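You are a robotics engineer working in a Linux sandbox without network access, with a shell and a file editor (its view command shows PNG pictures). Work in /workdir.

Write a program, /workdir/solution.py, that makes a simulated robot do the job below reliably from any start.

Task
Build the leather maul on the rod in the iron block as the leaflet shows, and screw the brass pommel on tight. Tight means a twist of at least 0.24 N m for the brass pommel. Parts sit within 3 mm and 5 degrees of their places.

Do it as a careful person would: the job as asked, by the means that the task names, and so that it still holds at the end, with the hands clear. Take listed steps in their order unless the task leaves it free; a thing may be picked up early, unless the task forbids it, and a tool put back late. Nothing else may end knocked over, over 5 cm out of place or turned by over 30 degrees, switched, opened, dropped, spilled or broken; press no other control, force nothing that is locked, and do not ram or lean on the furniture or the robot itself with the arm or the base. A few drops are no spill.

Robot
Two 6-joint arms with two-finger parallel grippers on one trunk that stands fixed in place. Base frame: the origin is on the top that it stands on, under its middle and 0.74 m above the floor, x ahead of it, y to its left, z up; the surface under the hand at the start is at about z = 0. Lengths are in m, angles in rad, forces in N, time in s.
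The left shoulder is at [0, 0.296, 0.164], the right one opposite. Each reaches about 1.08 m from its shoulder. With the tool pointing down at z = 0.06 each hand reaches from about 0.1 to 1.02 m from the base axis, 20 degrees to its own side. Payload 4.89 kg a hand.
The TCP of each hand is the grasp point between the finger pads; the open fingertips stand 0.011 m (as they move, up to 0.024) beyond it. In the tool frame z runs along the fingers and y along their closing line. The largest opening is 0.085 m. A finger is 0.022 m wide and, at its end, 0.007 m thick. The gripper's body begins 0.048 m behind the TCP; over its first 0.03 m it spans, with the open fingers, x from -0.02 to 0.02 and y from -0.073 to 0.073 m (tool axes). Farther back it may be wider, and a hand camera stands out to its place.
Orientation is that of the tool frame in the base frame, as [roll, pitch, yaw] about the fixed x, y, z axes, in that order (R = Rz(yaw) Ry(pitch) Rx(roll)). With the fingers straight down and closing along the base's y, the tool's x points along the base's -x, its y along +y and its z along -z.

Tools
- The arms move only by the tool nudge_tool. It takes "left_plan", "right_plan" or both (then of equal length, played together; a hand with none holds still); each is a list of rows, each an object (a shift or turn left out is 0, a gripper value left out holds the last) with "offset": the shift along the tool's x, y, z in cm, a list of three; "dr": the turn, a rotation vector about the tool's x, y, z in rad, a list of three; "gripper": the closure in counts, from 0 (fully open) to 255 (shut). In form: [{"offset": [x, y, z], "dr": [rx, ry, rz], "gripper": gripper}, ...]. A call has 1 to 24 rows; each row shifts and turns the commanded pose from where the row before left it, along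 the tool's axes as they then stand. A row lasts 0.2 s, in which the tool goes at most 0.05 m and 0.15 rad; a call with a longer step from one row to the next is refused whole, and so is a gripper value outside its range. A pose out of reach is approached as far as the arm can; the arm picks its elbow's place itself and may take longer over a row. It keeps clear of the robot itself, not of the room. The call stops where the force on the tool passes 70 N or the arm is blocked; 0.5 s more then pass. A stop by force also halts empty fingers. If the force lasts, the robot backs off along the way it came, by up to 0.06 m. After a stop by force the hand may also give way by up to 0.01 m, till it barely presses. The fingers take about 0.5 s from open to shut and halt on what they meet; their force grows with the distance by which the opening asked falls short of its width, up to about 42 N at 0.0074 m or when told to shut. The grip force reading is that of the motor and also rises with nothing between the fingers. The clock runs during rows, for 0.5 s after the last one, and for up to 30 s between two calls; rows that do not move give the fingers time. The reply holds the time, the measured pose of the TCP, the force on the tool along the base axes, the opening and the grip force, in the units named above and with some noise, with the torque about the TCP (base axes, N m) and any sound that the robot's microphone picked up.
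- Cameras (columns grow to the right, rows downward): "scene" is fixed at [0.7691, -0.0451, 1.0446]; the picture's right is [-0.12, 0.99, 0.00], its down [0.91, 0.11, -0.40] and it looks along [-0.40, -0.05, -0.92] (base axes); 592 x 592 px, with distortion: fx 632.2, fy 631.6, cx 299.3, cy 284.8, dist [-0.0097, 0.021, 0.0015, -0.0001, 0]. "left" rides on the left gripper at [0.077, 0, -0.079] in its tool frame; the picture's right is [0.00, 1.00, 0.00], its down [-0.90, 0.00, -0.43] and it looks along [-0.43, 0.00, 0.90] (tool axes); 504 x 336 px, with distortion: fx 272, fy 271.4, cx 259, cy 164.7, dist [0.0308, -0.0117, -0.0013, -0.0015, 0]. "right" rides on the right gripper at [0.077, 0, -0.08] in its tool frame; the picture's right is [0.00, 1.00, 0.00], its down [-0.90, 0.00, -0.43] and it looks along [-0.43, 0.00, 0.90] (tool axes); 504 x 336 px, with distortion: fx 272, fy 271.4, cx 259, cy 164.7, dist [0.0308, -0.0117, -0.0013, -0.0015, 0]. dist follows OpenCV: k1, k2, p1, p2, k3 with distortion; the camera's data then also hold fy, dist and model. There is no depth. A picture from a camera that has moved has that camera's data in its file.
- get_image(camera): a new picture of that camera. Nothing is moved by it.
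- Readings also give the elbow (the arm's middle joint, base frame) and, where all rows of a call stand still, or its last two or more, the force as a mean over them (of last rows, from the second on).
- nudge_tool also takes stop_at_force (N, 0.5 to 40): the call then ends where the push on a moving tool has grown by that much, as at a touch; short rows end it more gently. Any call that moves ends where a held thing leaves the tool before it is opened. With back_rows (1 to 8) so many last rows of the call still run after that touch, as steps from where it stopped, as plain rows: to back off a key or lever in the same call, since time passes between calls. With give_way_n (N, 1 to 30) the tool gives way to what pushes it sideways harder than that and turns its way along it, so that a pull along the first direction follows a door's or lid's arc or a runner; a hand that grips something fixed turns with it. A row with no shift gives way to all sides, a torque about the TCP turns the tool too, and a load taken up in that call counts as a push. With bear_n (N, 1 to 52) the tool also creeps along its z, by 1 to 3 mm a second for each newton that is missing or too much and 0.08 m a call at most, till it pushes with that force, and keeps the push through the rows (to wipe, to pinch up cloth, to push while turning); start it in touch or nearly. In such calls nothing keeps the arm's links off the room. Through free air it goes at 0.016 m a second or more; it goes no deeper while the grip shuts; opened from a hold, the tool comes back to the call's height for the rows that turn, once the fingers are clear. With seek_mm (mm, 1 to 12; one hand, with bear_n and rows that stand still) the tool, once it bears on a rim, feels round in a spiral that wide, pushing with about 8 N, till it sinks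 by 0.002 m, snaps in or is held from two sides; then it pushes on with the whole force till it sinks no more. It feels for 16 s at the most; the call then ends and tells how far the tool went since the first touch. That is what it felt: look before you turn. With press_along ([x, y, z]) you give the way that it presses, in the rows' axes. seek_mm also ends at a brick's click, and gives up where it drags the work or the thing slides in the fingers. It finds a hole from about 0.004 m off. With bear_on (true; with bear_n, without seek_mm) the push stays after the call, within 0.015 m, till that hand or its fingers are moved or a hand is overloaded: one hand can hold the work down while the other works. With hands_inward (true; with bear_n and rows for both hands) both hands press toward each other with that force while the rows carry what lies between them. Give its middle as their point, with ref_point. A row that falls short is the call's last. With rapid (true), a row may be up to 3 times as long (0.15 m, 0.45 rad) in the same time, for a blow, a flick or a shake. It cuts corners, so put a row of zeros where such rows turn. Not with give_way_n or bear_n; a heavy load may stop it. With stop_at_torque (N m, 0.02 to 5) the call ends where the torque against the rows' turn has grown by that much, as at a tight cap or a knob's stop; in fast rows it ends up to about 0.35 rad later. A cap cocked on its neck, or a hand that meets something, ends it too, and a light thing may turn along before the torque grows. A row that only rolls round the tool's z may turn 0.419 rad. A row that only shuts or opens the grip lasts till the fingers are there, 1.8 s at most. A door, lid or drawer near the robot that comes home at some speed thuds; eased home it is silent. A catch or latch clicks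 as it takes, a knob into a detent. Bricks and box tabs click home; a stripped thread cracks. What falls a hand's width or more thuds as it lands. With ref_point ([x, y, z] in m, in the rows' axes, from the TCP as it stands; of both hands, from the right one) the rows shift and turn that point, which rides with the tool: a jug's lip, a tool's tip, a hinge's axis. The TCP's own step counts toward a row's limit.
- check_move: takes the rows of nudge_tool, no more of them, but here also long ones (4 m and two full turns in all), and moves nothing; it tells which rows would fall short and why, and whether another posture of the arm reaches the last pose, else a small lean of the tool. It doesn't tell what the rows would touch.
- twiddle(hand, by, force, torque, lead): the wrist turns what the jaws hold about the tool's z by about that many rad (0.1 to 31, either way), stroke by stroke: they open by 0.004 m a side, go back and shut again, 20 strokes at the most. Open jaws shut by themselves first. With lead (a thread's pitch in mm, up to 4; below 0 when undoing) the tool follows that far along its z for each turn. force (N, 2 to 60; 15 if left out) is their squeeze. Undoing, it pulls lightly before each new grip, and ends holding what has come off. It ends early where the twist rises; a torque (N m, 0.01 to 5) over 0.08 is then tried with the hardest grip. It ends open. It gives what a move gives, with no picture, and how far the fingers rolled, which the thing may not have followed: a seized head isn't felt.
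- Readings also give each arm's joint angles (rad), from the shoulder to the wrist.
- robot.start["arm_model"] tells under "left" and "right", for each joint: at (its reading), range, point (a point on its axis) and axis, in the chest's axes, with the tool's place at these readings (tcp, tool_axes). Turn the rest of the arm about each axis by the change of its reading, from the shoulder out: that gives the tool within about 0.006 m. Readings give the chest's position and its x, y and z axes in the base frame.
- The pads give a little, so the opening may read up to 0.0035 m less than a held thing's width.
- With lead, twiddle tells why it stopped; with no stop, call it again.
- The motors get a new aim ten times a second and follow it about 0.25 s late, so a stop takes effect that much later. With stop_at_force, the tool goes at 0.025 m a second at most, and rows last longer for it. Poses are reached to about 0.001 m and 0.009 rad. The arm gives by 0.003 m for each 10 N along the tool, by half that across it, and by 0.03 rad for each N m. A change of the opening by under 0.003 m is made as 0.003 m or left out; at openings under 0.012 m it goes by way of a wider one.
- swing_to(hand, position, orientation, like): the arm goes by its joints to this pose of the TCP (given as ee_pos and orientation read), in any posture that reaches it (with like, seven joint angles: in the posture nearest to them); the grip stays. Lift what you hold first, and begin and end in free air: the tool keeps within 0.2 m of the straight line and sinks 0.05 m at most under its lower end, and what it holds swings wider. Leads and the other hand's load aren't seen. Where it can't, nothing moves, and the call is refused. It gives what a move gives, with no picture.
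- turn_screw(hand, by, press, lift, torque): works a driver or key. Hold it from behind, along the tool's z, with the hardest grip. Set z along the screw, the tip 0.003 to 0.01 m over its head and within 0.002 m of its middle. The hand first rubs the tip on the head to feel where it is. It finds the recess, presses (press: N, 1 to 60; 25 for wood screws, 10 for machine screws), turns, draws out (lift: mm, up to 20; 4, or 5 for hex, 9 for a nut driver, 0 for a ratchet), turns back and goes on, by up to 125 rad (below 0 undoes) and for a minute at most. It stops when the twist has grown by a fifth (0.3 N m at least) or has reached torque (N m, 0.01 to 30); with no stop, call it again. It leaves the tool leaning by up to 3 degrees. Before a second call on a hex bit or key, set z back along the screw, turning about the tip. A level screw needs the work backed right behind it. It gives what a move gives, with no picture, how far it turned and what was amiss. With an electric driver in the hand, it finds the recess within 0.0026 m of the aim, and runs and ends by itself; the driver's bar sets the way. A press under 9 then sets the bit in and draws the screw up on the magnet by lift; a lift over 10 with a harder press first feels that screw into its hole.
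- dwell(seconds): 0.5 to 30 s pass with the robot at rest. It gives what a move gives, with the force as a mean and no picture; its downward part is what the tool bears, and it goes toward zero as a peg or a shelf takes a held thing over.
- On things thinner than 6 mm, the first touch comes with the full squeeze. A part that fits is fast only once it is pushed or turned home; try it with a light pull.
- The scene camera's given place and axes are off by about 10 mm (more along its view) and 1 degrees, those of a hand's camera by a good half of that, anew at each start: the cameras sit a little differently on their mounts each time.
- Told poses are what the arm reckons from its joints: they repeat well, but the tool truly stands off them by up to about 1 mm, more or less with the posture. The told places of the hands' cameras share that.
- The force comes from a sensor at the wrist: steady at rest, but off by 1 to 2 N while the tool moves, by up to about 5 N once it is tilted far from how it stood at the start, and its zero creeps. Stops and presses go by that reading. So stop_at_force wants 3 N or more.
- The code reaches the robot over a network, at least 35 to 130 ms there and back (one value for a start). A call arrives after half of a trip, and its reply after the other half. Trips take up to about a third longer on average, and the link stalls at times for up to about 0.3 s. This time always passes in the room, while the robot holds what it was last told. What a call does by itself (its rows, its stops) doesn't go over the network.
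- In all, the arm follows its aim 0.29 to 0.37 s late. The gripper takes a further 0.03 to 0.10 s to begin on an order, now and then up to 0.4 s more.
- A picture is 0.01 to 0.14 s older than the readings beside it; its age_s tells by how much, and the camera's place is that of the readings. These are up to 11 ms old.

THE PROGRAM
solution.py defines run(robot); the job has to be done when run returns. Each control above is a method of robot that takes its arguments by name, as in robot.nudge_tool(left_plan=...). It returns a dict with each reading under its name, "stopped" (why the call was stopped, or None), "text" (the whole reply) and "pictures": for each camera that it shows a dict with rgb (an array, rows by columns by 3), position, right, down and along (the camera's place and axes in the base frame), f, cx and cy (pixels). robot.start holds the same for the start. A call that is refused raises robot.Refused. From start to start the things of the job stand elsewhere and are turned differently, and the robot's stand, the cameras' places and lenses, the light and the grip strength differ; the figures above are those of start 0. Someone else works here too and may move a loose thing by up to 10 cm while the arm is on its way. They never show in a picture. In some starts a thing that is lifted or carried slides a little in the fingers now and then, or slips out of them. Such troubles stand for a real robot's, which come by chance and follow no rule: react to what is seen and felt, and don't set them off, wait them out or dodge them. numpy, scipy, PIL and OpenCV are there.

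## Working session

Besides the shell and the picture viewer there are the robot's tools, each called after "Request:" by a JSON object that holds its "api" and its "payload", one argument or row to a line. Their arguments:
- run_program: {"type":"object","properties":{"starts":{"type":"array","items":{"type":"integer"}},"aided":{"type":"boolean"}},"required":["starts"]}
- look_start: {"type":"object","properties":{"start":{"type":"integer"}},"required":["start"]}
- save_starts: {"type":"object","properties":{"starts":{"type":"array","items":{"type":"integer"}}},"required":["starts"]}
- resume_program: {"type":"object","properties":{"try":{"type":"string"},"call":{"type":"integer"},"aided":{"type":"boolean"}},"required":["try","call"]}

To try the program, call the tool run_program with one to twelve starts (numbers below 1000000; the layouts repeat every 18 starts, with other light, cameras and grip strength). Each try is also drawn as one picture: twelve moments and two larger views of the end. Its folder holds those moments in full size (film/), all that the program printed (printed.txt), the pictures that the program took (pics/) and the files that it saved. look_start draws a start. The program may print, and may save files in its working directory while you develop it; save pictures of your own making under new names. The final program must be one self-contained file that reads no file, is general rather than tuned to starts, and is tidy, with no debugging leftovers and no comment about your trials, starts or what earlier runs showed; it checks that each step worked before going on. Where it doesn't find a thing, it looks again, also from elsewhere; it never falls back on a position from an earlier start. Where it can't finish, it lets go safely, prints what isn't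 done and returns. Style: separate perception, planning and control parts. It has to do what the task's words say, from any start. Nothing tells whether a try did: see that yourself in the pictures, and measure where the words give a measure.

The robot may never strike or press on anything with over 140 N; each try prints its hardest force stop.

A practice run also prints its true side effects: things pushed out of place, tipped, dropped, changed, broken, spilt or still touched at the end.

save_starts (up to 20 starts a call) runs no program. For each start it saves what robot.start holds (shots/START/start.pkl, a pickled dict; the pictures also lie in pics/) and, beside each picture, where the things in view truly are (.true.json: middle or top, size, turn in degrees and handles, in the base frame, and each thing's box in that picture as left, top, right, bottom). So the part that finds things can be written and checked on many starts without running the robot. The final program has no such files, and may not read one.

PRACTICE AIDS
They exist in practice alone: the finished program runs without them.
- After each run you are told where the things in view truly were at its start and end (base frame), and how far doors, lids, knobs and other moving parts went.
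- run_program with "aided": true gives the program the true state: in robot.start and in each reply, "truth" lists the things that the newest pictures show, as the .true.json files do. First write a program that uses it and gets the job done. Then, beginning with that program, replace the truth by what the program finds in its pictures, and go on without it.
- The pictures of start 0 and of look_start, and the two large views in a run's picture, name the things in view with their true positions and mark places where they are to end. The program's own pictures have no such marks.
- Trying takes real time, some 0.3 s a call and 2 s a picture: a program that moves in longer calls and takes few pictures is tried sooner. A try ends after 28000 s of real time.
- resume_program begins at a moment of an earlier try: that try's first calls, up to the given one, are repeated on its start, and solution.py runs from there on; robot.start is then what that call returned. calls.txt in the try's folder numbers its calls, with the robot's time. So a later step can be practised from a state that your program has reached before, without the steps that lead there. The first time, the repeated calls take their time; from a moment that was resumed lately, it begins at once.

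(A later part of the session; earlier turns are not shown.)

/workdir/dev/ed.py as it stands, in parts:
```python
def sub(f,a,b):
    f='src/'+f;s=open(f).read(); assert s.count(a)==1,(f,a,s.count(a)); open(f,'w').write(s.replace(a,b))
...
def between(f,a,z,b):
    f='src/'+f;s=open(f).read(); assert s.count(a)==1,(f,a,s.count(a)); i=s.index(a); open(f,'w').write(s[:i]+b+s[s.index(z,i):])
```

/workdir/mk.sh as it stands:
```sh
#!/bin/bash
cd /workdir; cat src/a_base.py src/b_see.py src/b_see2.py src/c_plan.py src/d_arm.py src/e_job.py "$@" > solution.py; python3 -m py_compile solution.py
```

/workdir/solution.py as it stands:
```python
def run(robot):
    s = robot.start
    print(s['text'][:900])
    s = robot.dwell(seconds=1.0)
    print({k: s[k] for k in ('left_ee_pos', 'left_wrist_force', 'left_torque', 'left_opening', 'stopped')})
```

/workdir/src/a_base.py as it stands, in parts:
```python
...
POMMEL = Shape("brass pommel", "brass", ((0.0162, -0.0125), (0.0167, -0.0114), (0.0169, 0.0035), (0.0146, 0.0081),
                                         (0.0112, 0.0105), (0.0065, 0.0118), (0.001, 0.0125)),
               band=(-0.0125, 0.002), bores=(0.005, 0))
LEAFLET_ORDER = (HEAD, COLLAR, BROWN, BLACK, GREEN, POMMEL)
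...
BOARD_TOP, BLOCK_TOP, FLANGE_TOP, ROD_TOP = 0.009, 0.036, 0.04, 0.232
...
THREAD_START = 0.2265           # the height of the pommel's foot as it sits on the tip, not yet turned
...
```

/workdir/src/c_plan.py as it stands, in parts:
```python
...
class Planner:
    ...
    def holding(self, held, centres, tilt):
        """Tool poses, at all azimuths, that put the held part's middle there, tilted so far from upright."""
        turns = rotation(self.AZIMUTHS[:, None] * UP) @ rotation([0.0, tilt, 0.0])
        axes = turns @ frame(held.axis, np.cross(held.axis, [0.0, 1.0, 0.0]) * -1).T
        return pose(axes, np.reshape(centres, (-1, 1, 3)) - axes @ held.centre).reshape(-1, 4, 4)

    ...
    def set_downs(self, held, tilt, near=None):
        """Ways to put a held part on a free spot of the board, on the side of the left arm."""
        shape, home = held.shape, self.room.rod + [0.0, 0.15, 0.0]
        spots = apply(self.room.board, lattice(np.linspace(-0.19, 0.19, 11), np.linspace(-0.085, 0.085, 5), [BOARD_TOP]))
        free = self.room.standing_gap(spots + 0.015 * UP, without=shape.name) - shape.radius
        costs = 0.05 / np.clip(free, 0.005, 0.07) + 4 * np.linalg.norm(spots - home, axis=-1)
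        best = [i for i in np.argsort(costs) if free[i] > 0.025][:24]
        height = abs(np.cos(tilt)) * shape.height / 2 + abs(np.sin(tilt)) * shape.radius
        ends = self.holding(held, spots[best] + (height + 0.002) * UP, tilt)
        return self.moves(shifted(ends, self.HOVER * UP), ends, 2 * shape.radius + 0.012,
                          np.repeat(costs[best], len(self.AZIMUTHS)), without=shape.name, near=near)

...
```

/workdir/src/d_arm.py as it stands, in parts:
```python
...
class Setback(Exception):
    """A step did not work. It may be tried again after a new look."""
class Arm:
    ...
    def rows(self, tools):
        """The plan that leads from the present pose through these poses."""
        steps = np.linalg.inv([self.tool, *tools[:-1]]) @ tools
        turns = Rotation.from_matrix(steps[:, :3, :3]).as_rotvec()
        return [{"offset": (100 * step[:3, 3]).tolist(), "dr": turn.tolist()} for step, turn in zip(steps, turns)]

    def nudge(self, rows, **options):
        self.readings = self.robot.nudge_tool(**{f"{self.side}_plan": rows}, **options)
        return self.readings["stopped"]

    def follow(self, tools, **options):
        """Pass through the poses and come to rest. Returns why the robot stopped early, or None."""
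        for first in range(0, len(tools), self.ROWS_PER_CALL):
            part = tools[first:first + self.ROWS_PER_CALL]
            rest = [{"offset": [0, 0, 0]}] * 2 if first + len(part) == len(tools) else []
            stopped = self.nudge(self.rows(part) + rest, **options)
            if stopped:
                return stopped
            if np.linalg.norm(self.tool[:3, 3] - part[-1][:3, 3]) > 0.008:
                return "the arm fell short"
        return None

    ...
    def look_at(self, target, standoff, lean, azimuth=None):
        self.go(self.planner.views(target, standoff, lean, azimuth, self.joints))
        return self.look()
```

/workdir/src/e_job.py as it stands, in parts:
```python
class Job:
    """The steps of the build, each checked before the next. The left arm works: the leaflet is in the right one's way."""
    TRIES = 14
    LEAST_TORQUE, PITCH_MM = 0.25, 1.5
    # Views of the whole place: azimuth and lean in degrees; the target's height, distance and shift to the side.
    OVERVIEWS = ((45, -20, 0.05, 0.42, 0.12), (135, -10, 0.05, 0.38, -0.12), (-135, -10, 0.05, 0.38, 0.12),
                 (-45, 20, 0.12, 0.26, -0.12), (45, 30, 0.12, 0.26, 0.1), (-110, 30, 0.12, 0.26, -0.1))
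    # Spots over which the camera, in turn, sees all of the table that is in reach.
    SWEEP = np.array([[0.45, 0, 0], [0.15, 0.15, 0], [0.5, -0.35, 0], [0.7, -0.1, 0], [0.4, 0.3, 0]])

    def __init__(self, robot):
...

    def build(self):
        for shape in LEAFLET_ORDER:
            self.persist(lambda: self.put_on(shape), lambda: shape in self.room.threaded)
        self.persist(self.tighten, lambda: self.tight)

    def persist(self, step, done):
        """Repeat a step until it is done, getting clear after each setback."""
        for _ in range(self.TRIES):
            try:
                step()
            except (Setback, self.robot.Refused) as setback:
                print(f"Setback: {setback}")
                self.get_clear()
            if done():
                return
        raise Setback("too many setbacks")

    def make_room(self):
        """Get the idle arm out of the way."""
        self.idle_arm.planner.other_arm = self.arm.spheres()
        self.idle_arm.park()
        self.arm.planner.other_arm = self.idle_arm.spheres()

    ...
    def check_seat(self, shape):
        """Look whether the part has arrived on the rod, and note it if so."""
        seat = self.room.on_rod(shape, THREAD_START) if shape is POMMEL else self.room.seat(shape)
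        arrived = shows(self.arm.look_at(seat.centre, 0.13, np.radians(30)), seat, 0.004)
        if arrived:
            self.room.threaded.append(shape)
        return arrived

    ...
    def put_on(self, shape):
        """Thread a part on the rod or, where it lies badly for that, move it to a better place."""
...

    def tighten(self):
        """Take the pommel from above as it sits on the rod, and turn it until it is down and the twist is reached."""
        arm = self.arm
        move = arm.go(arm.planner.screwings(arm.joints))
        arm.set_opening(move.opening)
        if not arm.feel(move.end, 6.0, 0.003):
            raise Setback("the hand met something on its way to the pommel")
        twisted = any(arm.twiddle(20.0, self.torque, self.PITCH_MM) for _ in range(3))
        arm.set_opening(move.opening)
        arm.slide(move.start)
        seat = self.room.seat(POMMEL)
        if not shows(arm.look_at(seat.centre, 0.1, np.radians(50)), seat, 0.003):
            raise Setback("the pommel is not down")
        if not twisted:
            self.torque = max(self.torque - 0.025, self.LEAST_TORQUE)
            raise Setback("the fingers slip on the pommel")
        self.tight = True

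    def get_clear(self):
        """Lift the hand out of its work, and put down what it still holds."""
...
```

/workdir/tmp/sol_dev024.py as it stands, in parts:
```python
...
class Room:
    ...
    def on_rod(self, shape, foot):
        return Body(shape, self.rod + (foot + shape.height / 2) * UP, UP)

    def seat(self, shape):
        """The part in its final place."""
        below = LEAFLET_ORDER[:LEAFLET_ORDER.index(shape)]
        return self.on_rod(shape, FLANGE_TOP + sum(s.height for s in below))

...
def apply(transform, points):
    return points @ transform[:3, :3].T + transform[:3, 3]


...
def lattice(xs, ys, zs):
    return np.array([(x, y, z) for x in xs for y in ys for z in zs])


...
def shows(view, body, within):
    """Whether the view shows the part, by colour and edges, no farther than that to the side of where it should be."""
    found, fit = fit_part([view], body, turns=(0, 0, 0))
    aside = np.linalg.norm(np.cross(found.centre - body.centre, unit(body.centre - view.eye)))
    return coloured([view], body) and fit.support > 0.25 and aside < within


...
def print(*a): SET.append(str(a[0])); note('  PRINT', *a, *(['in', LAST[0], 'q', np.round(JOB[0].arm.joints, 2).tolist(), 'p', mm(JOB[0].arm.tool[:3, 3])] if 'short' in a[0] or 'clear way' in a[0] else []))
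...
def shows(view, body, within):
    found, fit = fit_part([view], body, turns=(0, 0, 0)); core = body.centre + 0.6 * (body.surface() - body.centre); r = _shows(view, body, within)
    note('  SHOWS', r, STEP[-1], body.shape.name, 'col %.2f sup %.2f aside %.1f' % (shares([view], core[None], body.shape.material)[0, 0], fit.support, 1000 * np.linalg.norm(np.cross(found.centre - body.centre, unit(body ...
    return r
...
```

```bash
cd /workdir && cat > tmp/e1.py <<'E'
exec(open('dev/ed.py').read())
between('d_arm.py','        for first in range(0, len(tools), self.ROWS_PER_CALL):','            stopped = self.nudge(self.rows(part)','''        parts = np.array_split(tools, int(np.ceil(len(tools) / self.ROWS_PER_CALL)))
        for part in parts:
            rest = [{"offset": [0, 0, 0]}] * 2 if part is parts[-1] else []
''')
between('e_job.py','    def build(self):','    def make_room(','''    def build(self):
        for shape in LEAFLET_ORDER[:-1]:
            self.persist(lambda: self.put_on(shape), lambda: shape in self.room.threaded)
        self.persist(self.fasten, lambda: self.tight)

    def persist(self, step, done):
        """Repeat a step until it is done, getting clear after each setback."""
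        reason = "the part cannot be brought into a fit position"
        for _ in range(self.TRIES):
            try:
                step()
            except (Setback, self.robot.Refused) as setback:
                reason = str(setback)
                print(f"Setback: {reason}")
                self.get_clear()
            if done():
                return
        raise Setback(reason)

''')
between('e_job.py','        seat = self.room.on_rod(shape, THREAD_START) if shape is POMMEL','        if arrived:','''        seats = [self.room.seat(shape)] + ([self.room.on_rod(shape, THREAD_START)] if shape is POMMEL else [])
        view = self.arm.look_at(seats[-1].centre, 0.13, np.radians(30))
        arrived = any(shows(view, seat, 0.004) for seat in seats)
''')
sub('e_job.py','''    def tighten(self):
''','''    def fasten(self):
        """Put the pommel on, unless a new look finds it there, and tighten it."""
        if POMMEL in self.room.threaded:
            self.room.threaded.remove(POMMEL)
        self.put_on(POMMEL)
        if POMMEL in self.room.threaded:
            self.tighten()

    def tighten(self):
''')
sub('e_job.py','''    """The steps of the build, each checked before the next. The left arm works: the leaflet is in the right one's way."""
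''','''    """The steps of the build, each checked before the next. The left arm works, and the right one keeps clear."""
''')
sub('c_plan.py','''        spots = apply(self.room.board, lattice(np.linspace(-0.19, 0.19, 11), np.linspace(-0.085, 0.085, 5), [BOARD_TOP]))
''','''        grid = lattice(np.linspace(-0.19, 0.19, 11), np.linspace(-0.085, 0.085, 5), [BOARD_TOP])
        spots = apply(self.room.board, grid)
''')
sub('c_plan.py','np.cross(held.axis, [0.0, 1.0, 0.0]) * -1','np.cross([0.0, 1.0, 0.0], held.axis)')
E
python3 tmp/e1.py; ./mk.sh; awk 'length>120{print FILENAME": "FNR": "length}' solution.py; python3 -m pyflakes solution.py; python3 -m pycodestyle --max-line-length=120 solution.py | head; python3 - <<'E'
import ast,re
s=open('/workdir/solution.py').read();t=ast.parse(s)
names=set()
for n in ast.walk(t):
    if isinstance(n,(ast.FunctionDef,ast.ClassDef)): names.add(n.name)
    if isinstance(n,ast.Name) and isinstance(n.ctx,ast.Store): names.add(n.id)
    if isinstance(n,ast.Attribute) and isinstance(n.ctx,ast.Store): names.add(n.attr)
    if isinstance(n,ast.arg): names.add(n.arg)
print([n for n in names if len(re.findall(r'\b'+n+r'\b',s))<2])
print([m.start() for m in re.finditer(r'\n{4,}',s)])
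E
grep -A1 ENTERED runs/024_*/detail.txt | grep -c FORCE; grep -c ENTERED runs/024_*/detail.txt | tr '\n' ' '; grep -h ENTERED runs/024_*/detail.txt | awk '{print $3}' | sort | uniq -c; grep -h "SHOWS True" runs/024_*/detail.txt | sed -E 's/.*SHOWS True ([a-z_]+) .* col ([0-9.]+) sup ([0-9.]+) aside ([0-9.]+).*/\1 \2 \3 \4/' | awk '{if(!($1 in c)||$2<c[$1])c[$1]=$2; if(!($1 in s)||$3<s[$1])s[$1]=$3; if($4>a[$1])a[$1]=$4} END{for(k in c)print k,c[k],s[k],a[k]}'
```

```text
[]
[]
34
runs/024_start108/detail.txt:6 runs/024_start109/detail.txt:6 runs/024_start110/detail.txt:6 runs/024_start111/detail.txt:6 runs/024_start112/detail.txt:6 runs/024_start113/detail.txt:6 runs/024_start114/detail.txt:6 runs/024_start115/detail.txt:6 runs/024_start116/detail.txt:6      54 1
tighten 0.85 0.43 1.0
pick 0.68 0.45 1.7
check_seat 0.63 0.47 1.0
python3.13: No module named pyflakes
python3.13: No module named pycodestyle
```

Request:
{"api": "run_program", "payload": {
  "starts": [117,118,119,120,121,122,123,124,125]
}}

```text
start 117: the program ran to its end; ended at 494 s after 205 calls; force stops 0; side effects: none; picture: runs/027_start117/film.png
truly, at the start (base frame, m): maul head middle [0.53, -0.397, 0.04], turned 167.0 degrees; brass collar middle [0.422, -0.016, 0.016], turned -97.0 degrees; brown leather grip middle [0.312, 0.009, 0.016], turned 102.0 degrees; black leather grip middle [0.824, -0.243, 0.016], turned 119.0 degrees; green leather grip middle [0.456, -0.286, 0.025], turned 93.0 degrees; brass pommel middle [0.708, -0.258, 0.022], turned -97.0 degrees; maul rod middle [0.496, -0.171, 0.125], turned 134.0 degrees; maul leaflet middle [0.247, -0.284, 0.133], turned 126.0 degrees; iron block middle [0.496, -0.171, 0.023], turned 134.0 degrees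; maul board middle [0.504, -0.164, 0.005], turned 134.0 degrees
truly, at the end (base frame, m): maul head middle [0.496, -0.17, 0.075], turned -118.0 degrees; brass collar middle [0.496, -0.17, 0.117], turned -98.0 degrees; brown leather grip middle [0.496, -0.17, 0.14], turned 130.0 degrees; black leather grip middle [0.497, -0.17, 0.172], turned 108.0 degrees; green leather grip middle [0.496, -0.171, 0.204], turned 102.0 degrees; brass pommel middle [0.496, -0.171, 0.232], turned -102.0 degrees; iron block middle [0.496, -0.171, 0.023], turned 134.0 degrees; maul board middle [0.504, -0.164, 0.005], turned 134.0 degrees; maul leaflet middle [0.247, -0.284, 0.133], turned 126.0 degrees

start 118: the program ran to its end; ended at 483 s after 200 calls; force stops 0; side effects: none; picture: runs/027_start118/film.png
truly, at the start (base frame, m): maul head middle [0.482, -0.296, 0.044], turned -111.0 degrees; brass collar middle [0.358, 0.011, 0.016], turned -94.0 degrees; brown leather grip middle [0.267, 0.096, 0.016], turned 61.0 degrees; black leather grip middle [0.631, -0.128, 0.016], turned -26.0 degrees; green leather grip middle [0.279, -0.129, 0.025], turned 62.0 degrees; brass pommel middle [0.625, -0.235, 0.022], turned 159.0 degrees; maul leaflet middle [0.186, -0.265, 0.133], turned 125.0 degrees; maul rod middle [0.411, -0.137, 0.125], turned 131.0 degrees; iron block middle [0.411, -0.137, 0.023], turned 131.0 degrees; maul board middle [0.418, -0.131, 0.005], turned 131.0 degrees
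truly, at the end (base frame, m): maul head middle [0.411, -0.137, 0.075], turned -170.0 degrees; brass collar middle [0.41, -0.138, 0.117], turned -124.0 degrees; brown leather grip middle [0.411, -0.137, 0.14], turned 52.0 degrees; black leather grip middle [0.411, -0.138, 0.172], turned -75.0 degrees; green leather grip middle [0.411, -0.137, 0.204], turned 84.0 degrees; brass pommel middle [0.411, -0.137, 0.232], turned 149.0 degrees; iron block middle [0.411, -0.137, 0.023], turned 131.0 degrees; maul board middle [0.418, -0.131, 0.005], turned 131.0 degrees; maul leaflet middle [0.186, -0.265, 0.133], turned 125.0 degrees

start 119: the program ran to its end; ended at 561 s after 228 calls; force stops 0; side effects: none; picture: runs/027_start119/film.png
truly, at the start (base frame, m): maul head middle [0.523, -0.355, 0.044], turned -168.0 degrees; brass collar middle [0.327, -0.056, 0.016], turned -154.0 degrees; brown leather grip middle [0.292, 0.013, 0.02], turned 73.0 degrees; black leather grip middle [0.675, -0.238, 0.025], turned -6.0 degrees; green leather grip middle [0.541, 0.007, 0.015], turned -37.0 degrees; brass pommel middle [0.65, -0.121, 0.017], turned 102.0 degrees; maul rod middle [0.473, -0.159, 0.125], turned 135.0 degrees; maul leaflet middle [0.185, -0.266, 0.133], turned 130.0 degrees; iron block middle [0.473, -0.159, 0.023], turned 135.0 degrees; maul board middle [0.48, -0.151, 0.005], turned 135.0 degrees
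truly, at the end (base frame, m): maul head middle [0.473, -0.158, 0.075], turned 162.0 degrees; brass collar middle [0.472, -0.158, 0.117], turned 176.0 degrees; brown leather grip middle [0.472, -0.158, 0.14], turned -73.0 degrees; black leather grip middle [0.472, -0.159, 0.172], turned -7.0 degrees; green leather grip middle [0.472, -0.158, 0.204], turned -177.0 degrees; brass pommel middle [0.472, -0.159, 0.232], turned 86.0 degrees; iron block middle [0.473, -0.159, 0.023], turned 135.0 degrees; maul board middle [0.48, -0.151, 0.005], turned 135.0 degrees; maul leaflet middle [0.185, -0.266, 0.133], turned 130.0 degrees

start 120: the program ran to its end; ended at 554 s after 235 calls; force stops 0; side effects: none; picture: runs/027_start120/film.png
truly, at the start (base frame, m): maul head middle [0.541, -0.31, 0.044], turned 22.0 degrees; brass collar middle [0.342, -0.038, 0.016], turned -107.0 degrees; brown leather grip middle [0.3, 0.024, 0.025], turned 45.0 degrees; black leather grip middle [0.72, -0.224, 0.016], turned -120.0 degrees; green leather grip middle [0.353, -0.194, 0.025], turned -145.0 degrees; brass pommel middle [0.643, -0.235, 0.022], turned 54.0 degrees; maul rod middle [0.444, -0.126, 0.125], turned 137.0 degrees; iron block middle [0.444, -0.126, 0.023], turned 137.0 degrees; maul board middle [0.451, -0.118, 0.005], turned 137.0 degrees; maul leaflet middle [0.199, -0.267, 0.133], turned 133.0 degrees
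truly, at the end (base frame, m): maul head middle [0.444, -0.125, 0.075], turned -10.0 degrees; brass collar middle [0.445, -0.126, 0.117], turned -97.0 degrees; brown leather grip middle [0.445, -0.126, 0.14], turned 45.0 degrees; black leather grip middle [0.444, -0.125, 0.172], turned 176.0 degrees; green leather grip middle [0.445, -0.125, 0.204], turned -159.0 degrees; brass pommel middle [0.445, -0.126, 0.232], turned 59.0 degrees; iron block middle [0.444, -0.126, 0.023], turned 137.0 degrees; maul board middle [0.451, -0.118, 0.005], turned 137.0 degrees; maul leaflet middle [0.199, -0.267, 0.133], turned 133.0 degrees
Setback: the maul head has moved

start 121: the program ran to its end; ended at 475 s after 201 calls; force stops 0; side effects: none; picture: runs/027_start121/film.png
truly, at the start (base frame, m): maul head middle [0.606, -0.327, 0.044], turned 174.0 degrees; brass collar middle [0.435, -0.035, 0.016], turned -179.0 degrees; brown leather grip middle [0.336, 0.017, 0.016], turned 45.0 degrees; black leather grip middle [0.812, -0.22, 0.016], turned -84.0 degrees; green leather grip middle [0.319, -0.162, 0.025], turned 128.0 degrees; brass pommel middle [0.647, -0.186, 0.022], turned -40.0 degrees; maul leaflet middle [0.308, -0.367, 0.133], turned 135.0 degrees; maul rod middle [0.515, -0.186, 0.125], turned 139.0 degrees; iron block middle [0.515, -0.186, 0.023], turned 139.0 degrees; maul board middle [0.522, -0.179, 0.005], turned 139.0 degrees
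truly, at the end (base frame, m): maul head middle [0.516, -0.187, 0.075], turned 144.0 degrees; brass collar middle [0.515, -0.187, 0.117], turned -139.0 degrees; brown leather grip middle [0.515, -0.187, 0.14], turned 87.0 degrees; black leather grip middle [0.515, -0.187, 0.172], turned -83.0 degrees; green leather grip middle [0.515, -0.187, 0.204], turned 150.0 degrees; brass pommel middle [0.515, -0.187, 0.232], turned -81.0 degrees; iron block middle [0.515, -0.186, 0.023], turned 139.0 degrees; maul board middle [0.522, -0.179, 0.005], turned 139.0 degrees; maul leaflet middle [0.308, -0.367, 0.133], turned 135.0 degrees

start 122: the program ran to its end; ended at 626 s after 282 calls; force stops 0; side effects: none; picture: runs/027_start122/film.png
truly, at the start (base frame, m): maul head middle [0.524, -0.325, 0.044], turned 52.0 degrees; brass collar middle [0.424, -0.043, 0.016], turned 134.0 degrees; brown leather grip middle [0.335, -0.07, 0.025], turned -104.0 degrees; black leather grip middle [0.576, -0.244, 0.025], turned 54.0 degrees; green leather grip middle [0.471, -0.001, 0.025], turned 2.0 degrees; brass pommel middle [0.696, -0.328, 0.013], turned -14.0 degrees; maul rod middle [0.464, -0.165, 0.125], turned 134.0 degrees; iron block middle [0.464, -0.165, 0.023], turned 134.0 degrees; maul leaflet middle [0.16, -0.243, 0.133], turned 136.0 degrees; maul board middle [0.471, -0.158, 0.005], turned 134.0 degrees
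truly, at the end (base frame, m): maul head middle [0.464, -0.164, 0.075], turned 33.0 degrees; brass collar middle [0.464, -0.164, 0.117], turned -132.0 degrees; brown leather grip middle [0.464, -0.164, 0.14], turned -103.0 degrees; black leather grip middle [0.464, -0.164, 0.172], turned 27.0 degrees; green leather grip middle [0.464, -0.164, 0.204], turned 13.0 degrees; brass pommel middle [0.464, -0.164, 0.232], turned 0.0 degrees; iron block middle [0.464, -0.165, 0.023], turned 134.0 degrees; maul board middle [0.471, -0.158, 0.005], turned 134.0 degrees; maul leaflet middle [0.16, -0.243, 0.133], turned 136.0 degrees
Setback: the black grip has moved
Setback: stopped in row 5 (left hand): the held thing left the tool; the commanded pose is now the measured one

start 123: the program ran to its end; ended at 575 s after 239 calls; force stops 0; side effects: none; picture: runs/027_start123/film.png
truly, at the start (base frame, m): maul head middle [0.506, -0.336, 0.044], turned -20.0 degrees; brass collar middle [0.368, -0.064, 0.016], turned 102.0 degrees; brown leather grip middle [0.327, 0.051, 0.025], turned -135.0 degrees; black leather grip middle [0.508, -0.215, 0.025], turned -65.0 degrees; green leather grip middle [0.519, -0.09, 0.025], turned 112.0 degrees; brass pommel middle [0.592, -0.221, 0.022], turned -88.0 degrees; maul leaflet middle [0.186, -0.251, 0.133], turned 134.0 degrees; maul rod middle [0.421, -0.156, 0.125], turned 131.0 degrees; iron block middle [0.421, -0.156, 0.023], turned 131.0 degrees; maul board middle [0.428, -0.149, 0.005], turned 131.0 degrees
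truly, at the end (base frame, m): maul head middle [0.421, -0.156, 0.075], turned -61.0 degrees; brass collar middle [0.421, -0.156, 0.117], turned 92.0 degrees; brown leather grip middle [0.421, -0.156, 0.14], turned -135.0 degrees; black leather grip middle [0.421, -0.156, 0.172], turned -74.0 degrees; green leather grip middle [0.421, -0.156, 0.204], turned 111.0 degrees; brass pommel middle [0.421, -0.156, 0.232], turned -142.0 degrees; maul rod middle [0.421, -0.156, 0.125], turned 131.0 degrees; iron block middle [0.421, -0.156, 0.023], turned 131.0 degrees; maul board middle [0.428, -0.149, 0.005], turned 131.0 degrees; maul leaflet middle [0.186, -0.251, 0.133], turned 134.0 degrees
Setback: the green grip has moved

start 124: the program ran to its end; ended at 690 s after 284 calls; force stops 0; side effects: none; picture: runs/027_start124/film.png
truly, at the start (base frame, m): maul head middle [0.451, -0.302, 0.044], turned 109.0 degrees; brass collar middle [0.354, 0.074, 0.016], turned 117.0 degrees; brown leather grip middle [0.414, -0.001, 0.025], turned -113.0 degrees; black leather grip middle [0.615, -0.149, 0.025], turned -11.0 degrees; green leather grip middle [0.573, -0.097, 0.025], turned 80.0 degrees; brass pommel middle [0.625, -0.238, 0.022], turned 56.0 degrees; maul rod middle [0.448, -0.122, 0.125], turned 130.0 degrees; iron block middle [0.448, -0.122, 0.023], turned 130.0 degrees; maul leaflet middle [0.168, -0.268, 0.133], turned 127.0 degrees; maul board middle [0.456, -0.116, 0.005], turned 130.0 degrees
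truly, at the end (base frame, m): maul head middle [0.448, -0.122, 0.075], turned 92.0 degrees; brass collar middle [0.448, -0.122, 0.117], turned -172.0 degrees; brown leather grip middle [0.448, -0.122, 0.14], turned -112.0 degrees; black leather grip middle [0.448, -0.123, 0.172], turned -12.0 degrees; green leather grip middle [0.448, -0.123, 0.204], turned 60.0 degrees; brass pommel middle [0.448, -0.122, 0.232], turned -17.0 degrees; iron block middle [0.448, -0.122, 0.023], turned 130.0 degrees; maul board middle [0.456, -0.116, 0.005], turned 130.0 degrees
Setback: stopped in row 5 (left hand): the held thing left the tool; the commanded pose is now the measured one
Setback: stopped in row 5 (left hand): the held thing left the tool; the commanded pose is now the measured one

start 125: the program ran to its end; ended at 733 s after 321 calls; force stops 0; side effects: none; picture: runs/027_start125/film.png
truly, at the start (base frame, m): maul head middle [0.475, -0.337, 0.044], turned 70.0 degrees; brass collar middle [0.439, -0.056, 0.016], turned 54.0 degrees; brown leather grip middle [0.284, -0.005, 0.02], turned 21.0 degrees; black leather grip middle [0.672, -0.34, 0.016], turned -56.0 degrees; green leather grip middle [0.428, 0.033, 0.025], turned -119.0 degrees; brass pommel middle [0.687, -0.218, 0.022], turned 149.0 degrees; maul leaflet middle [0.169, -0.246, 0.133], turned 134.0 degrees; maul rod middle [0.466, -0.173, 0.125], turned 133.0 degrees; iron block middle [0.466, -0.173, 0.023], turned 133.0 degrees; maul board middle [0.473, -0.167, 0.005], turned 133.0 degrees
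truly, at the end (base frame, m): maul head middle [0.467, -0.173, 0.075], turned 87.0 degrees; brass collar middle [0.466, -0.173, 0.117], turned 59.0 degrees; brown leather grip middle [0.467, -0.174, 0.14], turned 53.0 degrees; black leather grip middle [0.467, -0.173, 0.172], turned -37.0 degrees; green leather grip middle [0.467, -0.174, 0.204], turned -142.0 degrees; brass pommel middle [0.466, -0.173, 0.232], turned 122.0 degrees; iron block middle [0.466, -0.173, 0.023], turned 133.0 degrees; maul board middle [0.473, -0.166, 0.005], turned 133.0 degrees; maul leaflet middle [0.169, -0.246, 0.133], turned 134.0 degrees
Setback: stopped in row 5 (left hand): the held thing left the tool; the commanded pose is now the measured one
Setback: stopped in row 5 (left hand): the held thing left the tool; the commanded pose is now the measured one
Setback: stopped in row 5 (left hand): the held thing left the tool; the commanded pose is now the measured one
```

```bash
cd /workdir && cp solution.py final_candidate1.py && ls runs/027_start125/pics | grep png | tail -3; ls runs/027_start125/pics | grep png | head -9; python3 - <<'E'
import cv2,glob,numpy as np
p=sorted(glob.glob('runs/027_start125/pics/*left.png'));f=sorted(glob.glob('runs/027_start125/film/*.png'))
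print(f[:2],len(f))
a=cv2.imread(p[-1]);b=cv2.imread(f[0]);print(b.shape)
a=cv2.resize(a,None,fx=2,fy=2,interpolation=cv2.INTER_CUBIC)[:,250:760]
b=cv2.resize(b,(int(b.shape[1]*672/b.shape[0]),672),interpolation=cv2.INTER_CUBIC)
cv2.imwrite('tmp/end.png',np.hstack([b,a[::-1,::-1]]))
E
```

```text
332_left.png
349_left.png
362_left.png
000_left.png
000_right.png
000_scene.png
006_scene.png
009_left.png
013_left.png
016_left.png
021_left.png
025_left.png
['runs/027_start125/film/00_0s.png', 'runs/027_start125/film/01_22s.png'] 12
(400, 640, 3)
```

View /workdir/tmp/end.png

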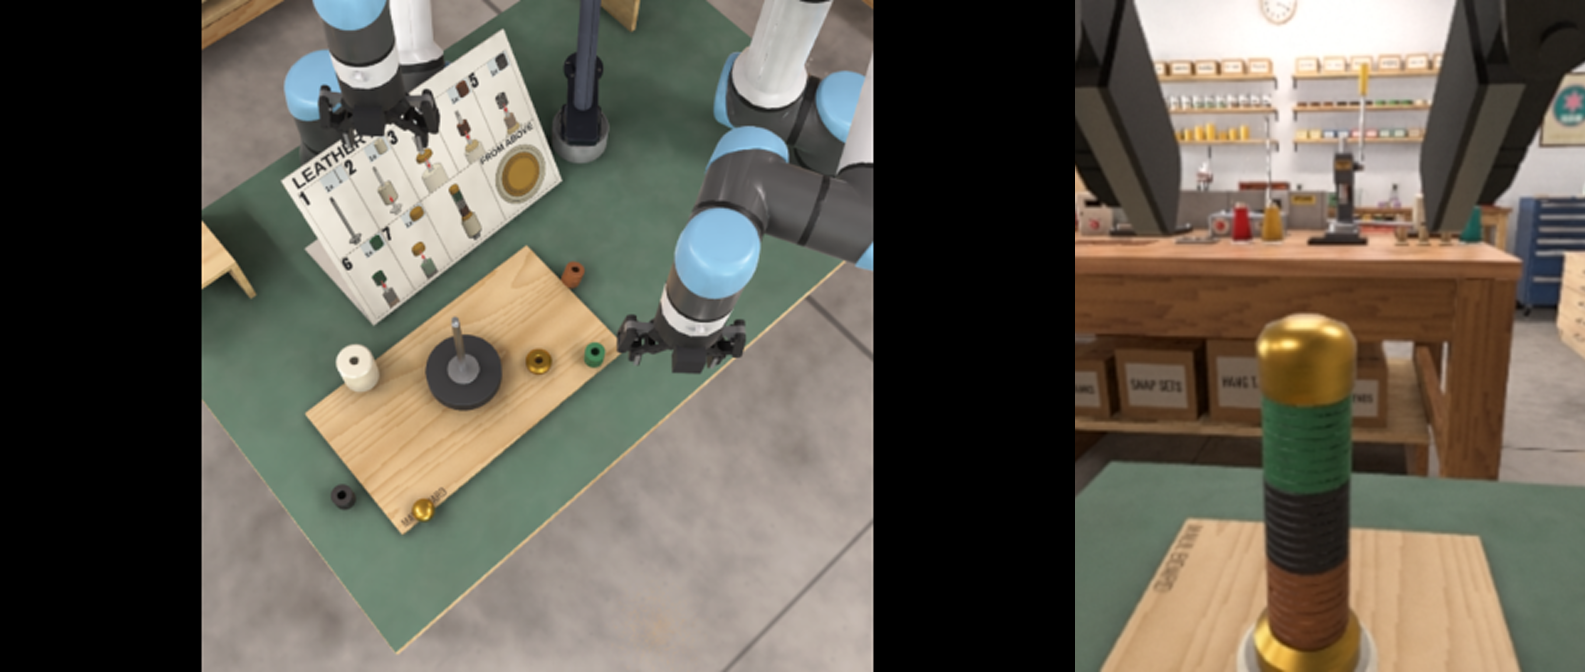

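Request:
{"api": "run_program", "payload": {
  "starts": [18000,36019,54038,72057,90076,180095,270114,360133,450152,540171,630190,720209]
}}

```text
start 18000: the program ran to its end; ended at 508 s after 205 calls; force stops 0; side effects: none; picture: runs/028_start18000/film.png
truly, at the start (base frame, m): maul head middle [0.532, -0.333, 0.044], turned -63.0 degrees; brass collar middle [0.414, -0.06, 0.016], turned 164.0 degrees; brown leather grip middle [0.373, 0.026, 0.02], turned -14.0 degrees; black leather grip middle [0.721, -0.258, 0.025], turned 141.0 degrees; green leather grip middle [0.341, -0.151, 0.025], turned -56.0 degrees; brass pommel middle [0.668, -0.16, 0.022], turned 11.0 degrees; maul rod middle [0.511, -0.185, 0.125], turned 138.0 degrees; iron block middle [0.511, -0.185, 0.023], turned 138.0 degrees; maul board middle [0.518, -0.178, 0.005], turned 138.0 degrees
truly, at the end (base frame, m): maul head middle [0.511, -0.186, 0.075], turned -64.0 degrees; brass collar middle [0.511, -0.185, 0.117], turned 165.0 degrees; brown leather grip middle [0.511, -0.186, 0.14], turned -173.0 degrees; black leather grip middle [0.511, -0.185, 0.172], turned -178.0 degrees; green leather grip middle [0.511, -0.185, 0.204], turned -43.0 degrees; brass pommel middle [0.511, -0.185, 0.232], turned 19.0 degrees; iron block middle [0.511, -0.185, 0.023], turned 138.0 degrees; maul board middle [0.518, -0.178, 0.005], turned 138.0 degrees; maul leaflet middle [0.23, -0.272, 0.133], turned 135.0 degrees

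start 36019: the program ran to its end; ended at 487 s after 206 calls; force stops 0; side effects: none; picture: runs/028_start36019/film.png
truly, at the start (base frame, m): maul head middle [0.513, -0.379, 0.044], turned -25.0 degrees; brass collar middle [0.37, -0.032, 0.016], turned -153.0 degrees; brown leather grip middle [0.398, 0.031, 0.015], turned 30.0 degrees; black leather grip middle [0.644, -0.225, 0.025], turned -66.0 degrees; green leather grip middle [0.56, -0.075, 0.025], turned 80.0 degrees; brass pommel middle [0.765, -0.361, 0.013], turned 12.0 degrees; maul rod middle [0.506, -0.211, 0.125], turned 128.0 degrees; maul leaflet middle [0.23, -0.286, 0.133], turned 120.0 degrees; iron block middle [0.506, -0.211, 0.023], turned 128.0 degrees
truly, at the end (base frame, m): maul head middle [0.506, -0.21, 0.075], turned -19.0 degrees; brass collar middle [0.506, -0.211, 0.117], turned 107.0 degrees; brown leather grip middle [0.506, -0.211, 0.14], turned 158.0 degrees; black leather grip middle [0.506, -0.211, 0.172], turned 4.0 degrees; green leather grip middle [0.506, -0.211, 0.204], turned 70.0 degrees; brass pommel middle [0.506, -0.211, 0.232], turned 4.0 degrees; iron block middle [0.506, -0.211, 0.023], turned 128.0 degrees; maul board middle [0.514, -0.204, 0.005], turned 128.0 degrees; maul leaflet middle [0.23, -0.286, 0.133], turned 120.0 degrees

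start 54038: the program ran to its end; ended at 1774 s after 880 calls; force stops 0; side effects: maul head on the floor; picture: runs/028_start54038/film.png
truly, at the start (base frame, m): maul head middle [0.53, -0.437, 0.027], turned -46.0 degrees; brass collar middle [0.339, 0.016, 0.007], turned 147.0 degrees; brown leather grip middle [0.405, -0.046, 0.025], turned -41.0 degrees; black leather grip middle [0.689, -0.191, 0.025], turned -45.0 degrees; green leather grip middle [0.602, -0.049, 0.015], turned -38.0 degrees; brass pommel middle [0.719, -0.279, 0.022], turned -95.0 degrees; maul rod middle [0.512, -0.186, 0.125], turned 137.0 degrees; maul leaflet middle [0.268, -0.323, 0.133], turned 138.0 degrees; iron block middle [0.512, -0.186, 0.023], turned 137.0 degrees; maul board middle [0.519, -0.178, 0.005], turned 137.0 degrees
truly, at the end (base frame, m): maul head middle [0.922, -1.557, -0.712], turned 113.0 degrees; brass collar middle [0.339, 0.016, 0.007], turned 147.0 degrees; brown leather grip middle [0.405, -0.046, 0.025], turned -41.0 degrees; black leather grip middle [0.689, -0.191, 0.025], turned -45.0 degrees; green leather grip middle [0.602, -0.049, 0.015], turned -38.0 degrees; brass pommel middle [0.719, -0.279, 0.022], turned -95.0 degrees
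truly, parts that move: brown carton left bottom flap turns from 90 (shut) to 0 (open) degrees: 0 at the start, 0 to 0 on the way, 0 at the end; brown carton front bottom flap turns from 90 (shut) to 0 (open) degrees: 0 at the start, 0 to 0 on the way, 0 at the end
Setback: stopped in row 4 (left hand): the held thing left the tool; the commanded pose is now the measured one
Setback: the maul head is not in sight
Setback: the maul head is not in sight
Setback: the maul head is not in sight
Setback: the maul head is not in sight
Setback: the maul head is not in sight
Setback: the maul head is not in sight
Setback: the maul head is not in sight
Setback: the maul head is not in sight
Setback: the maul head is not in sight
Setback: the maul head is not in sight
Setback: the maul head is not in sight
Setback: the maul head is not in sight
Setback: the maul head is not in sight
Not done (the maul head is not in sight). Not on the rod: maul head, brass collar, brown grip, black grip, green grip, brass pommel. The pommel is not tight.

start 72057: the program ran to its end; ended at 495 s after 200 calls; force stops 0; side effects: none; picture: runs/028_start72057/film.png
truly, at the start (base frame, m): maul head middle [0.506, -0.375, 0.044], turned -29.0 degrees; brass collar middle [0.396, -0.081, 0.016], turned -24.0 degrees; brown leather grip middle [0.356, -0.017, 0.025], turned -48.0 degrees; black leather grip middle [0.673, -0.218, 0.025], turned -100.0 degrees; green leather grip middle [0.463, 0.009, 0.025], turned -65.0 degrees; brass pommel middle [0.584, -0.218, 0.022], turned 92.0 degrees; maul leaflet middle [0.226, -0.284, 0.133], turned 128.0 degrees; maul rod middle [0.474, -0.179, 0.125], turned 128.0 degrees; iron block middle [0.474, -0.179, 0.023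], turned 128.0 degrees; maul board middle [0.482, -0.173, 0.005], turned 128.0 degrees
truly, at the end (base frame, m): maul head middle [0.475, -0.178, 0.075], turned -48.0 degrees; brass collar middle [0.475, -0.179, 0.117], turned -23.0 degrees; brown leather grip middle [0.474, -0.179, 0.14], turned -56.0 degrees; black leather grip middle [0.474, -0.179, 0.172], turned -137.0 degrees; green leather grip middle [0.474, -0.179, 0.204], turned -42.0 degrees; brass pommel middle [0.474, -0.179, 0.232], turned 61.0 degrees; iron block middle [0.474, -0.179, 0.023], turned 128.0 degrees; maul board middle [0.482, -0.173, 0.005], turned 128.0 degrees; maul leaflet middle [0.226, -0.284, 0.133], turned 128.0 degrees

start 90076: the program ran to its end; ended at 501 s after 207 calls; force stops 0; side effects: none; picture: runs/028_start90076/film.png
truly, at the start (base frame, m): maul head middle [0.596, -0.363, 0.044], turned -163.0 degrees; brass collar middle [0.376, -0.021, 0.016], turned 7.0 degrees; brown leather grip middle [0.29, -0.038, 0.015], turned 41.0 degrees; black leather grip middle [0.754, -0.306, 0.015], turned 35.0 degrees; green leather grip middle [0.622, -0.165, 0.025], turned 51.0 degrees; brass pommel middle [0.721, -0.373, 0.013], turned -120.0 degrees; maul leaflet middle [0.191, -0.267, 0.133], turned 125.0 degrees; maul rod middle [0.488, -0.203, 0.125], turned 136.0 degrees; iron block middle [0.488, -0.203, 0.023], turned 136.0 degrees; maul board middle [0.495, -0.195, 0.005], turned 136.0 degrees
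truly, at the end (base frame, m): maul head middle [0.489, -0.203, 0.075], turned -92.0 degrees; brass collar middle [0.488, -0.203, 0.117], turned -21.0 degrees; brown leather grip middle [0.489, -0.203, 0.14], turned 87.0 degrees; black leather grip middle [0.488, -0.203, 0.172], turned -93.0 degrees; green leather grip middle [0.489, -0.203, 0.204], turned 92.0 degrees; brass pommel middle [0.488, -0.203, 0.232], turned -116.0 degrees; iron block middle [0.489, -0.203, 0.023], turned 136.0 degrees; maul board middle [0.496, -0.196, 0.005], turned 136.0 degrees; maul leaflet middle [0.191, -0.267, 0.133], turned 125.0 degrees

start 180095: the program ran to its end; ended at 492 s after 204 calls; force stops 0; side effects: none; picture: runs/028_start180095/film.png
truly, at the start (base frame, m): maul head middle [0.531, -0.367, 0.044], turned -159.0 degrees; brass collar middle [0.365, 0.002, 0.014], turned -61.0 degrees; brown leather grip middle [0.277, -0.043, 0.016], turned -154.0 degrees; black leather grip middle [0.742, -0.36, 0.016], turned 28.0 degrees; green leather grip middle [0.589, -0.154, 0.025], turned 15.0 degrees; brass pommel middle [0.667, -0.172, 0.017], turned -58.0 degrees; maul leaflet middle [0.214, -0.262, 0.133], turned 135.0 degrees; maul rod middle [0.489, -0.21, 0.125], turned 136.0 degrees; iron block middle [0.489, -0.21, 0.023], turned 136.0 degrees; maul board middle [0.496, -0.203, 0.005], turned 136.0 degrees
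truly, at the end (base frame, m): maul head middle [0.489, -0.209, 0.075], turned -78.0 degrees; brass collar middle [0.489, -0.21, 0.117], turned 134.0 degrees; brown leather grip middle [0.489, -0.209, 0.14], turned -153.0 degrees; black leather grip middle [0.489, -0.209, 0.172], turned 36.0 degrees; green leather grip middle [0.489, -0.21, 0.204], turned 25.0 degrees; brass pommel middle [0.489, -0.21, 0.232], turned -101.0 degrees; iron block middle [0.489, -0.21, 0.023], turned 136.0 degrees; maul leaflet middle [0.214, -0.262, 0.133], turned 135.0 degrees; maul board middle [0.496, -0.203, 0.005], turned 136.0 degrees

start 270114: the program ran to its end; ended at 559 s after 242 calls; force stops 0; side effects: none; picture: runs/028_start270114/film.png
truly, at the start (base frame, m): maul head middle [0.476, -0.259, 0.044], turned -146.0 degrees; brass collar middle [0.31, -0.027, 0.016], turned 59.0 degrees; brown leather grip middle [0.269, 0.066, 0.016], turned 180.0 degrees; black leather grip middle [0.653, -0.16, 0.025], turned -91.0 degrees; green leather grip middle [0.565, -0.284, 0.025], turned 129.0 degrees; brass pommel middle [0.692, -0.241, 0.013], turned -81.0 degrees; maul leaflet middle [0.196, -0.247, 0.133], turned 134.0 degrees; maul rod middle [0.435, -0.136, 0.125], turned 138.0 degrees; iron block middle [0.435, -0.136, 0.023], turned 138.0 degrees; maul board middle [0.441, -0.128, 0.005], turned 138.0 degrees
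truly, at the end (base frame, m): maul head middle [0.435, -0.136, 0.075], turned -164.0 degrees; brass collar middle [0.434, -0.136, 0.117], turned 71.0 degrees; brown leather grip middle [0.434, -0.136, 0.14], turned -168.0 degrees; black leather grip middle [0.434, -0.136, 0.172], turned -100.0 degrees; green leather grip middle [0.435, -0.136, 0.204], turned -169.0 degrees; brass pommel middle [0.435, -0.136, 0.232], turned -88.0 degrees; iron block middle [0.435, -0.136, 0.023], turned 138.0 degrees; maul leaflet middle [0.196, -0.247, 0.133], turned 134.0 degrees; maul board middle [0.441, -0.128, 0.005], turned 138.0 degrees
Setback: the fingers did not get the brass collar

start 360133: the program ran to its end; ended at 482 s after 202 calls; force stops 0; side effects: none; picture: runs/028_start360133/film.png
truly, at the start (base frame, m): maul head middle [0.478, -0.324, 0.044], turned -68.0 degrees; brass collar middle [0.361, 0.015, 0.016], turned -119.0 degrees; brown leather grip middle [0.281, -0.022, 0.025], turned 107.0 degrees; black leather grip middle [0.579, -0.144, 0.025], turned 105.0 degrees; green leather grip middle [0.422, 0.098, 0.015], turned -45.0 degrees; brass pommel middle [0.63, -0.174, 0.018], turned -153.0 degrees; maul rod middle [0.406, -0.137, 0.125], turned 131.0 degrees; iron block middle [0.406, -0.137, 0.023], turned 131.0 degrees; maul board middle [0.414, -0.131, 0.005], turned 131.0 degrees; maul leaflet middle [0.155, -0.248, 0.133], turned 128.0 degrees
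truly, at the end (base frame, m): maul head middle [0.407, -0.137, 0.075], turned -119.0 degrees; brass collar middle [0.406, -0.137, 0.117], turned -119.0 degrees; brown leather grip middle [0.406, -0.137, 0.14], turned 87.0 degrees; black leather grip middle [0.406, -0.137, 0.172], turned 95.0 degrees; green leather grip middle [0.406, -0.137, 0.204], turned -176.0 degrees; brass pommel middle [0.406, -0.137, 0.232], turned -125.0 degrees; iron block middle [0.406, -0.137, 0.023], turned 131.0 degrees; maul board middle [0.414, -0.131, 0.005], turned 131.0 degrees; maul leaflet middle [0.155, -0.248, 0.133], turned 128.0 degrees

start 450152: the program ran to its end; ended at 478 s after 201 calls; force stops 0; side effects: none; picture: runs/028_start450152/film.png
truly, at the start (base frame, m): maul head middle [0.511, -0.34, 0.044], turned 41.0 degrees; brass collar middle [0.318, 0.037, 0.016], turned 118.0 degrees; brown leather grip middle [0.235, 0.013, 0.016], turned 174.0 degrees; black leather grip middle [0.663, -0.197, 0.025], turned 82.0 degrees; green leather grip middle [0.406, 0.002, 0.025], turned -158.0 degrees; brass pommel middle [0.654, -0.09, 0.013], turned 51.0 degrees; maul rod middle [0.439, -0.143, 0.125], turned 139.0 degrees; maul leaflet middle [0.212, -0.267, 0.133], turned 130.0 degrees; iron block middle [0.439, -0.143, 0.023], turned 139.0 degrees; maul board middle [0.446, -0.135, 0.005], turned 139.0 degrees
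truly, at the end (base frame, m): maul head middle [0.44, -0.143, 0.075], turned -7.0 degrees; brass collar middle [0.439, -0.143, 0.117], turned 110.0 degrees; brown leather grip middle [0.439, -0.143, 0.14], turned -163.0 degrees; black leather grip middle [0.439, -0.143, 0.172], turned 85.0 degrees; green leather grip middle [0.44, -0.143, 0.204], turned -165.0 degrees; brass pommel middle [0.439, -0.143, 0.232], turned 30.0 degrees; iron block middle [0.439, -0.143, 0.023], turned 139.0 degrees; maul leaflet middle [0.212, -0.267, 0.133], turned 130.0 degrees; maul board middle [0.446, -0.135, 0.005], turned 139.0 degrees

start 540171: the program ran to its end; ended at 480 s after 205 calls; force stops 0; side effects: none; picture: runs/028_start540171/film.png
truly, at the start (base frame, m): maul head middle [0.53, -0.397, 0.04], turned 167.0 degrees; brass collar middle [0.422, -0.016, 0.016], turned -97.0 degrees; brown leather grip middle [0.312, 0.009, 0.016], turned 102.0 degrees; black leather grip middle [0.824, -0.243, 0.016], turned 119.0 degrees; green leather grip middle [0.456, -0.286, 0.025], turned 93.0 degrees; brass pommel middle [0.708, -0.258, 0.022], turned -97.0 degrees; maul rod middle [0.496, -0.171, 0.125], turned 134.0 degrees; maul leaflet middle [0.247, -0.284, 0.133], turned 126.0 degrees; iron block middle [0.496, -0.171, 0.023], turned 134.0 degrees; maul board middle [0.504, -0.164, 0.005], turned 134.0 degrees
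truly, at the end (base frame, m): maul head middle [0.496, -0.171, 0.075], turned -115.0 degrees; brass collar middle [0.496, -0.171, 0.117], turned -97.0 degrees; brown leather grip middle [0.497, -0.171, 0.14], turned 132.0 degrees; black leather grip middle [0.496, -0.171, 0.172], turned 106.0 degrees; green leather grip middle [0.496, -0.171, 0.204], turned 106.0 degrees; brass pommel middle [0.496, -0.171, 0.232], turned -102.0 degrees; iron block middle [0.496, -0.171, 0.023], turned 134.0 degrees; maul board middle [0.503, -0.164, 0.005], turned 134.0 degrees; maul leaflet middle [0.247, -0.284, 0.133], turned 126.0 degrees

start 630190: the program ran to its end; ended at 535 s after 236 calls; force stops 0; side effects: none; picture: runs/028_start630190/film.png
truly, at the start (base frame, m): maul head middle [0.482, -0.296, 0.044], turned -111.0 degrees; brass collar middle [0.358, 0.011, 0.016], turned -94.0 degrees; brown leather grip middle [0.267, 0.096, 0.016], turned 61.0 degrees; black leather grip middle [0.631, -0.128, 0.016], turned -26.0 degrees; green leather grip middle [0.279, -0.129, 0.025], turned 62.0 degrees; brass pommel middle [0.625, -0.235, 0.022], turned 159.0 degrees; maul leaflet middle [0.186, -0.265, 0.133], turned 125.0 degrees; maul rod middle [0.411, -0.137, 0.125], turned 131.0 degrees; iron block middle [0.411, -0.137, 0.023], turned 131.0 degrees; maul board middle [0.418, -0.131, 0.005], turned 131.0 degrees
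truly, at the end (base frame, m): maul head middle [0.411, -0.137, 0.075], turned -170.0 degrees; brass collar middle [0.411, -0.137, 0.117], turned -123.0 degrees; brown leather grip middle [0.41, -0.137, 0.14], turned 53.0 degrees; black leather grip middle [0.411, -0.138, 0.172], turned -74.0 degrees; green leather grip middle [0.41, -0.138, 0.204], turned 84.0 degrees; brass pommel middle [0.41, -0.138, 0.232], turned 155.0 degrees; iron block middle [0.411, -0.138, 0.023], turned 131.0 degrees; maul board middle [0.418, -0.131, 0.005], turned 131.0 degrees; maul leaflet middle [0.186, -0.265, 0.133], turned 125.0 degrees
Setback: the maul head has moved

start 720209: the program ran to its end; ended at 509 s after 203 calls; force stops 0; side effects: none; picture: runs/028_start720209/film.png
truly, at the start (base frame, m): maul head middle [0.523, -0.355, 0.044], turned -168.0 degrees; brass collar middle [0.327, -0.055, 0.016], turned -154.0 degrees; brown leather grip middle [0.292, 0.013, 0.02], turned 73.0 degrees; black leather grip middle [0.675, -0.238, 0.025], turned -6.0 degrees; green leather grip middle [0.541, 0.007, 0.015], turned -37.0 degrees; brass pommel middle [0.65, -0.121, 0.017], turned 102.0 degrees; maul leaflet middle [0.185, -0.266, 0.133], turned 130.0 degrees; maul rod middle [0.473, -0.158, 0.125], turned 135.0 degrees; iron block middle [0.473, -0.158, 0.023], turned 135.0 degrees; maul board middle [0.48, -0.151, 0.005], turned 135.0 degrees
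truly, at the end (base frame, m): maul head middle [0.473, -0.158, 0.075], turned 159.0 degrees; brass collar middle [0.472, -0.158, 0.117], turned -146.0 degrees; brown leather grip middle [0.473, -0.158, 0.14], turned -75.0 degrees; black leather grip middle [0.473, -0.158, 0.172], turned -9.0 degrees; green leather grip middle [0.473, -0.158, 0.204], turned -167.0 degrees; brass pommel middle [0.473, -0.158, 0.232], turned 11.0 degrees; iron block middle [0.473, -0.158, 0.023], turned 135.0 degrees; maul board middle [0.48, -0.151, 0.005], turned 135.0 degrees; maul leaflet middle [0.185, -0.266, 0.133], turned 130.0 degrees
```

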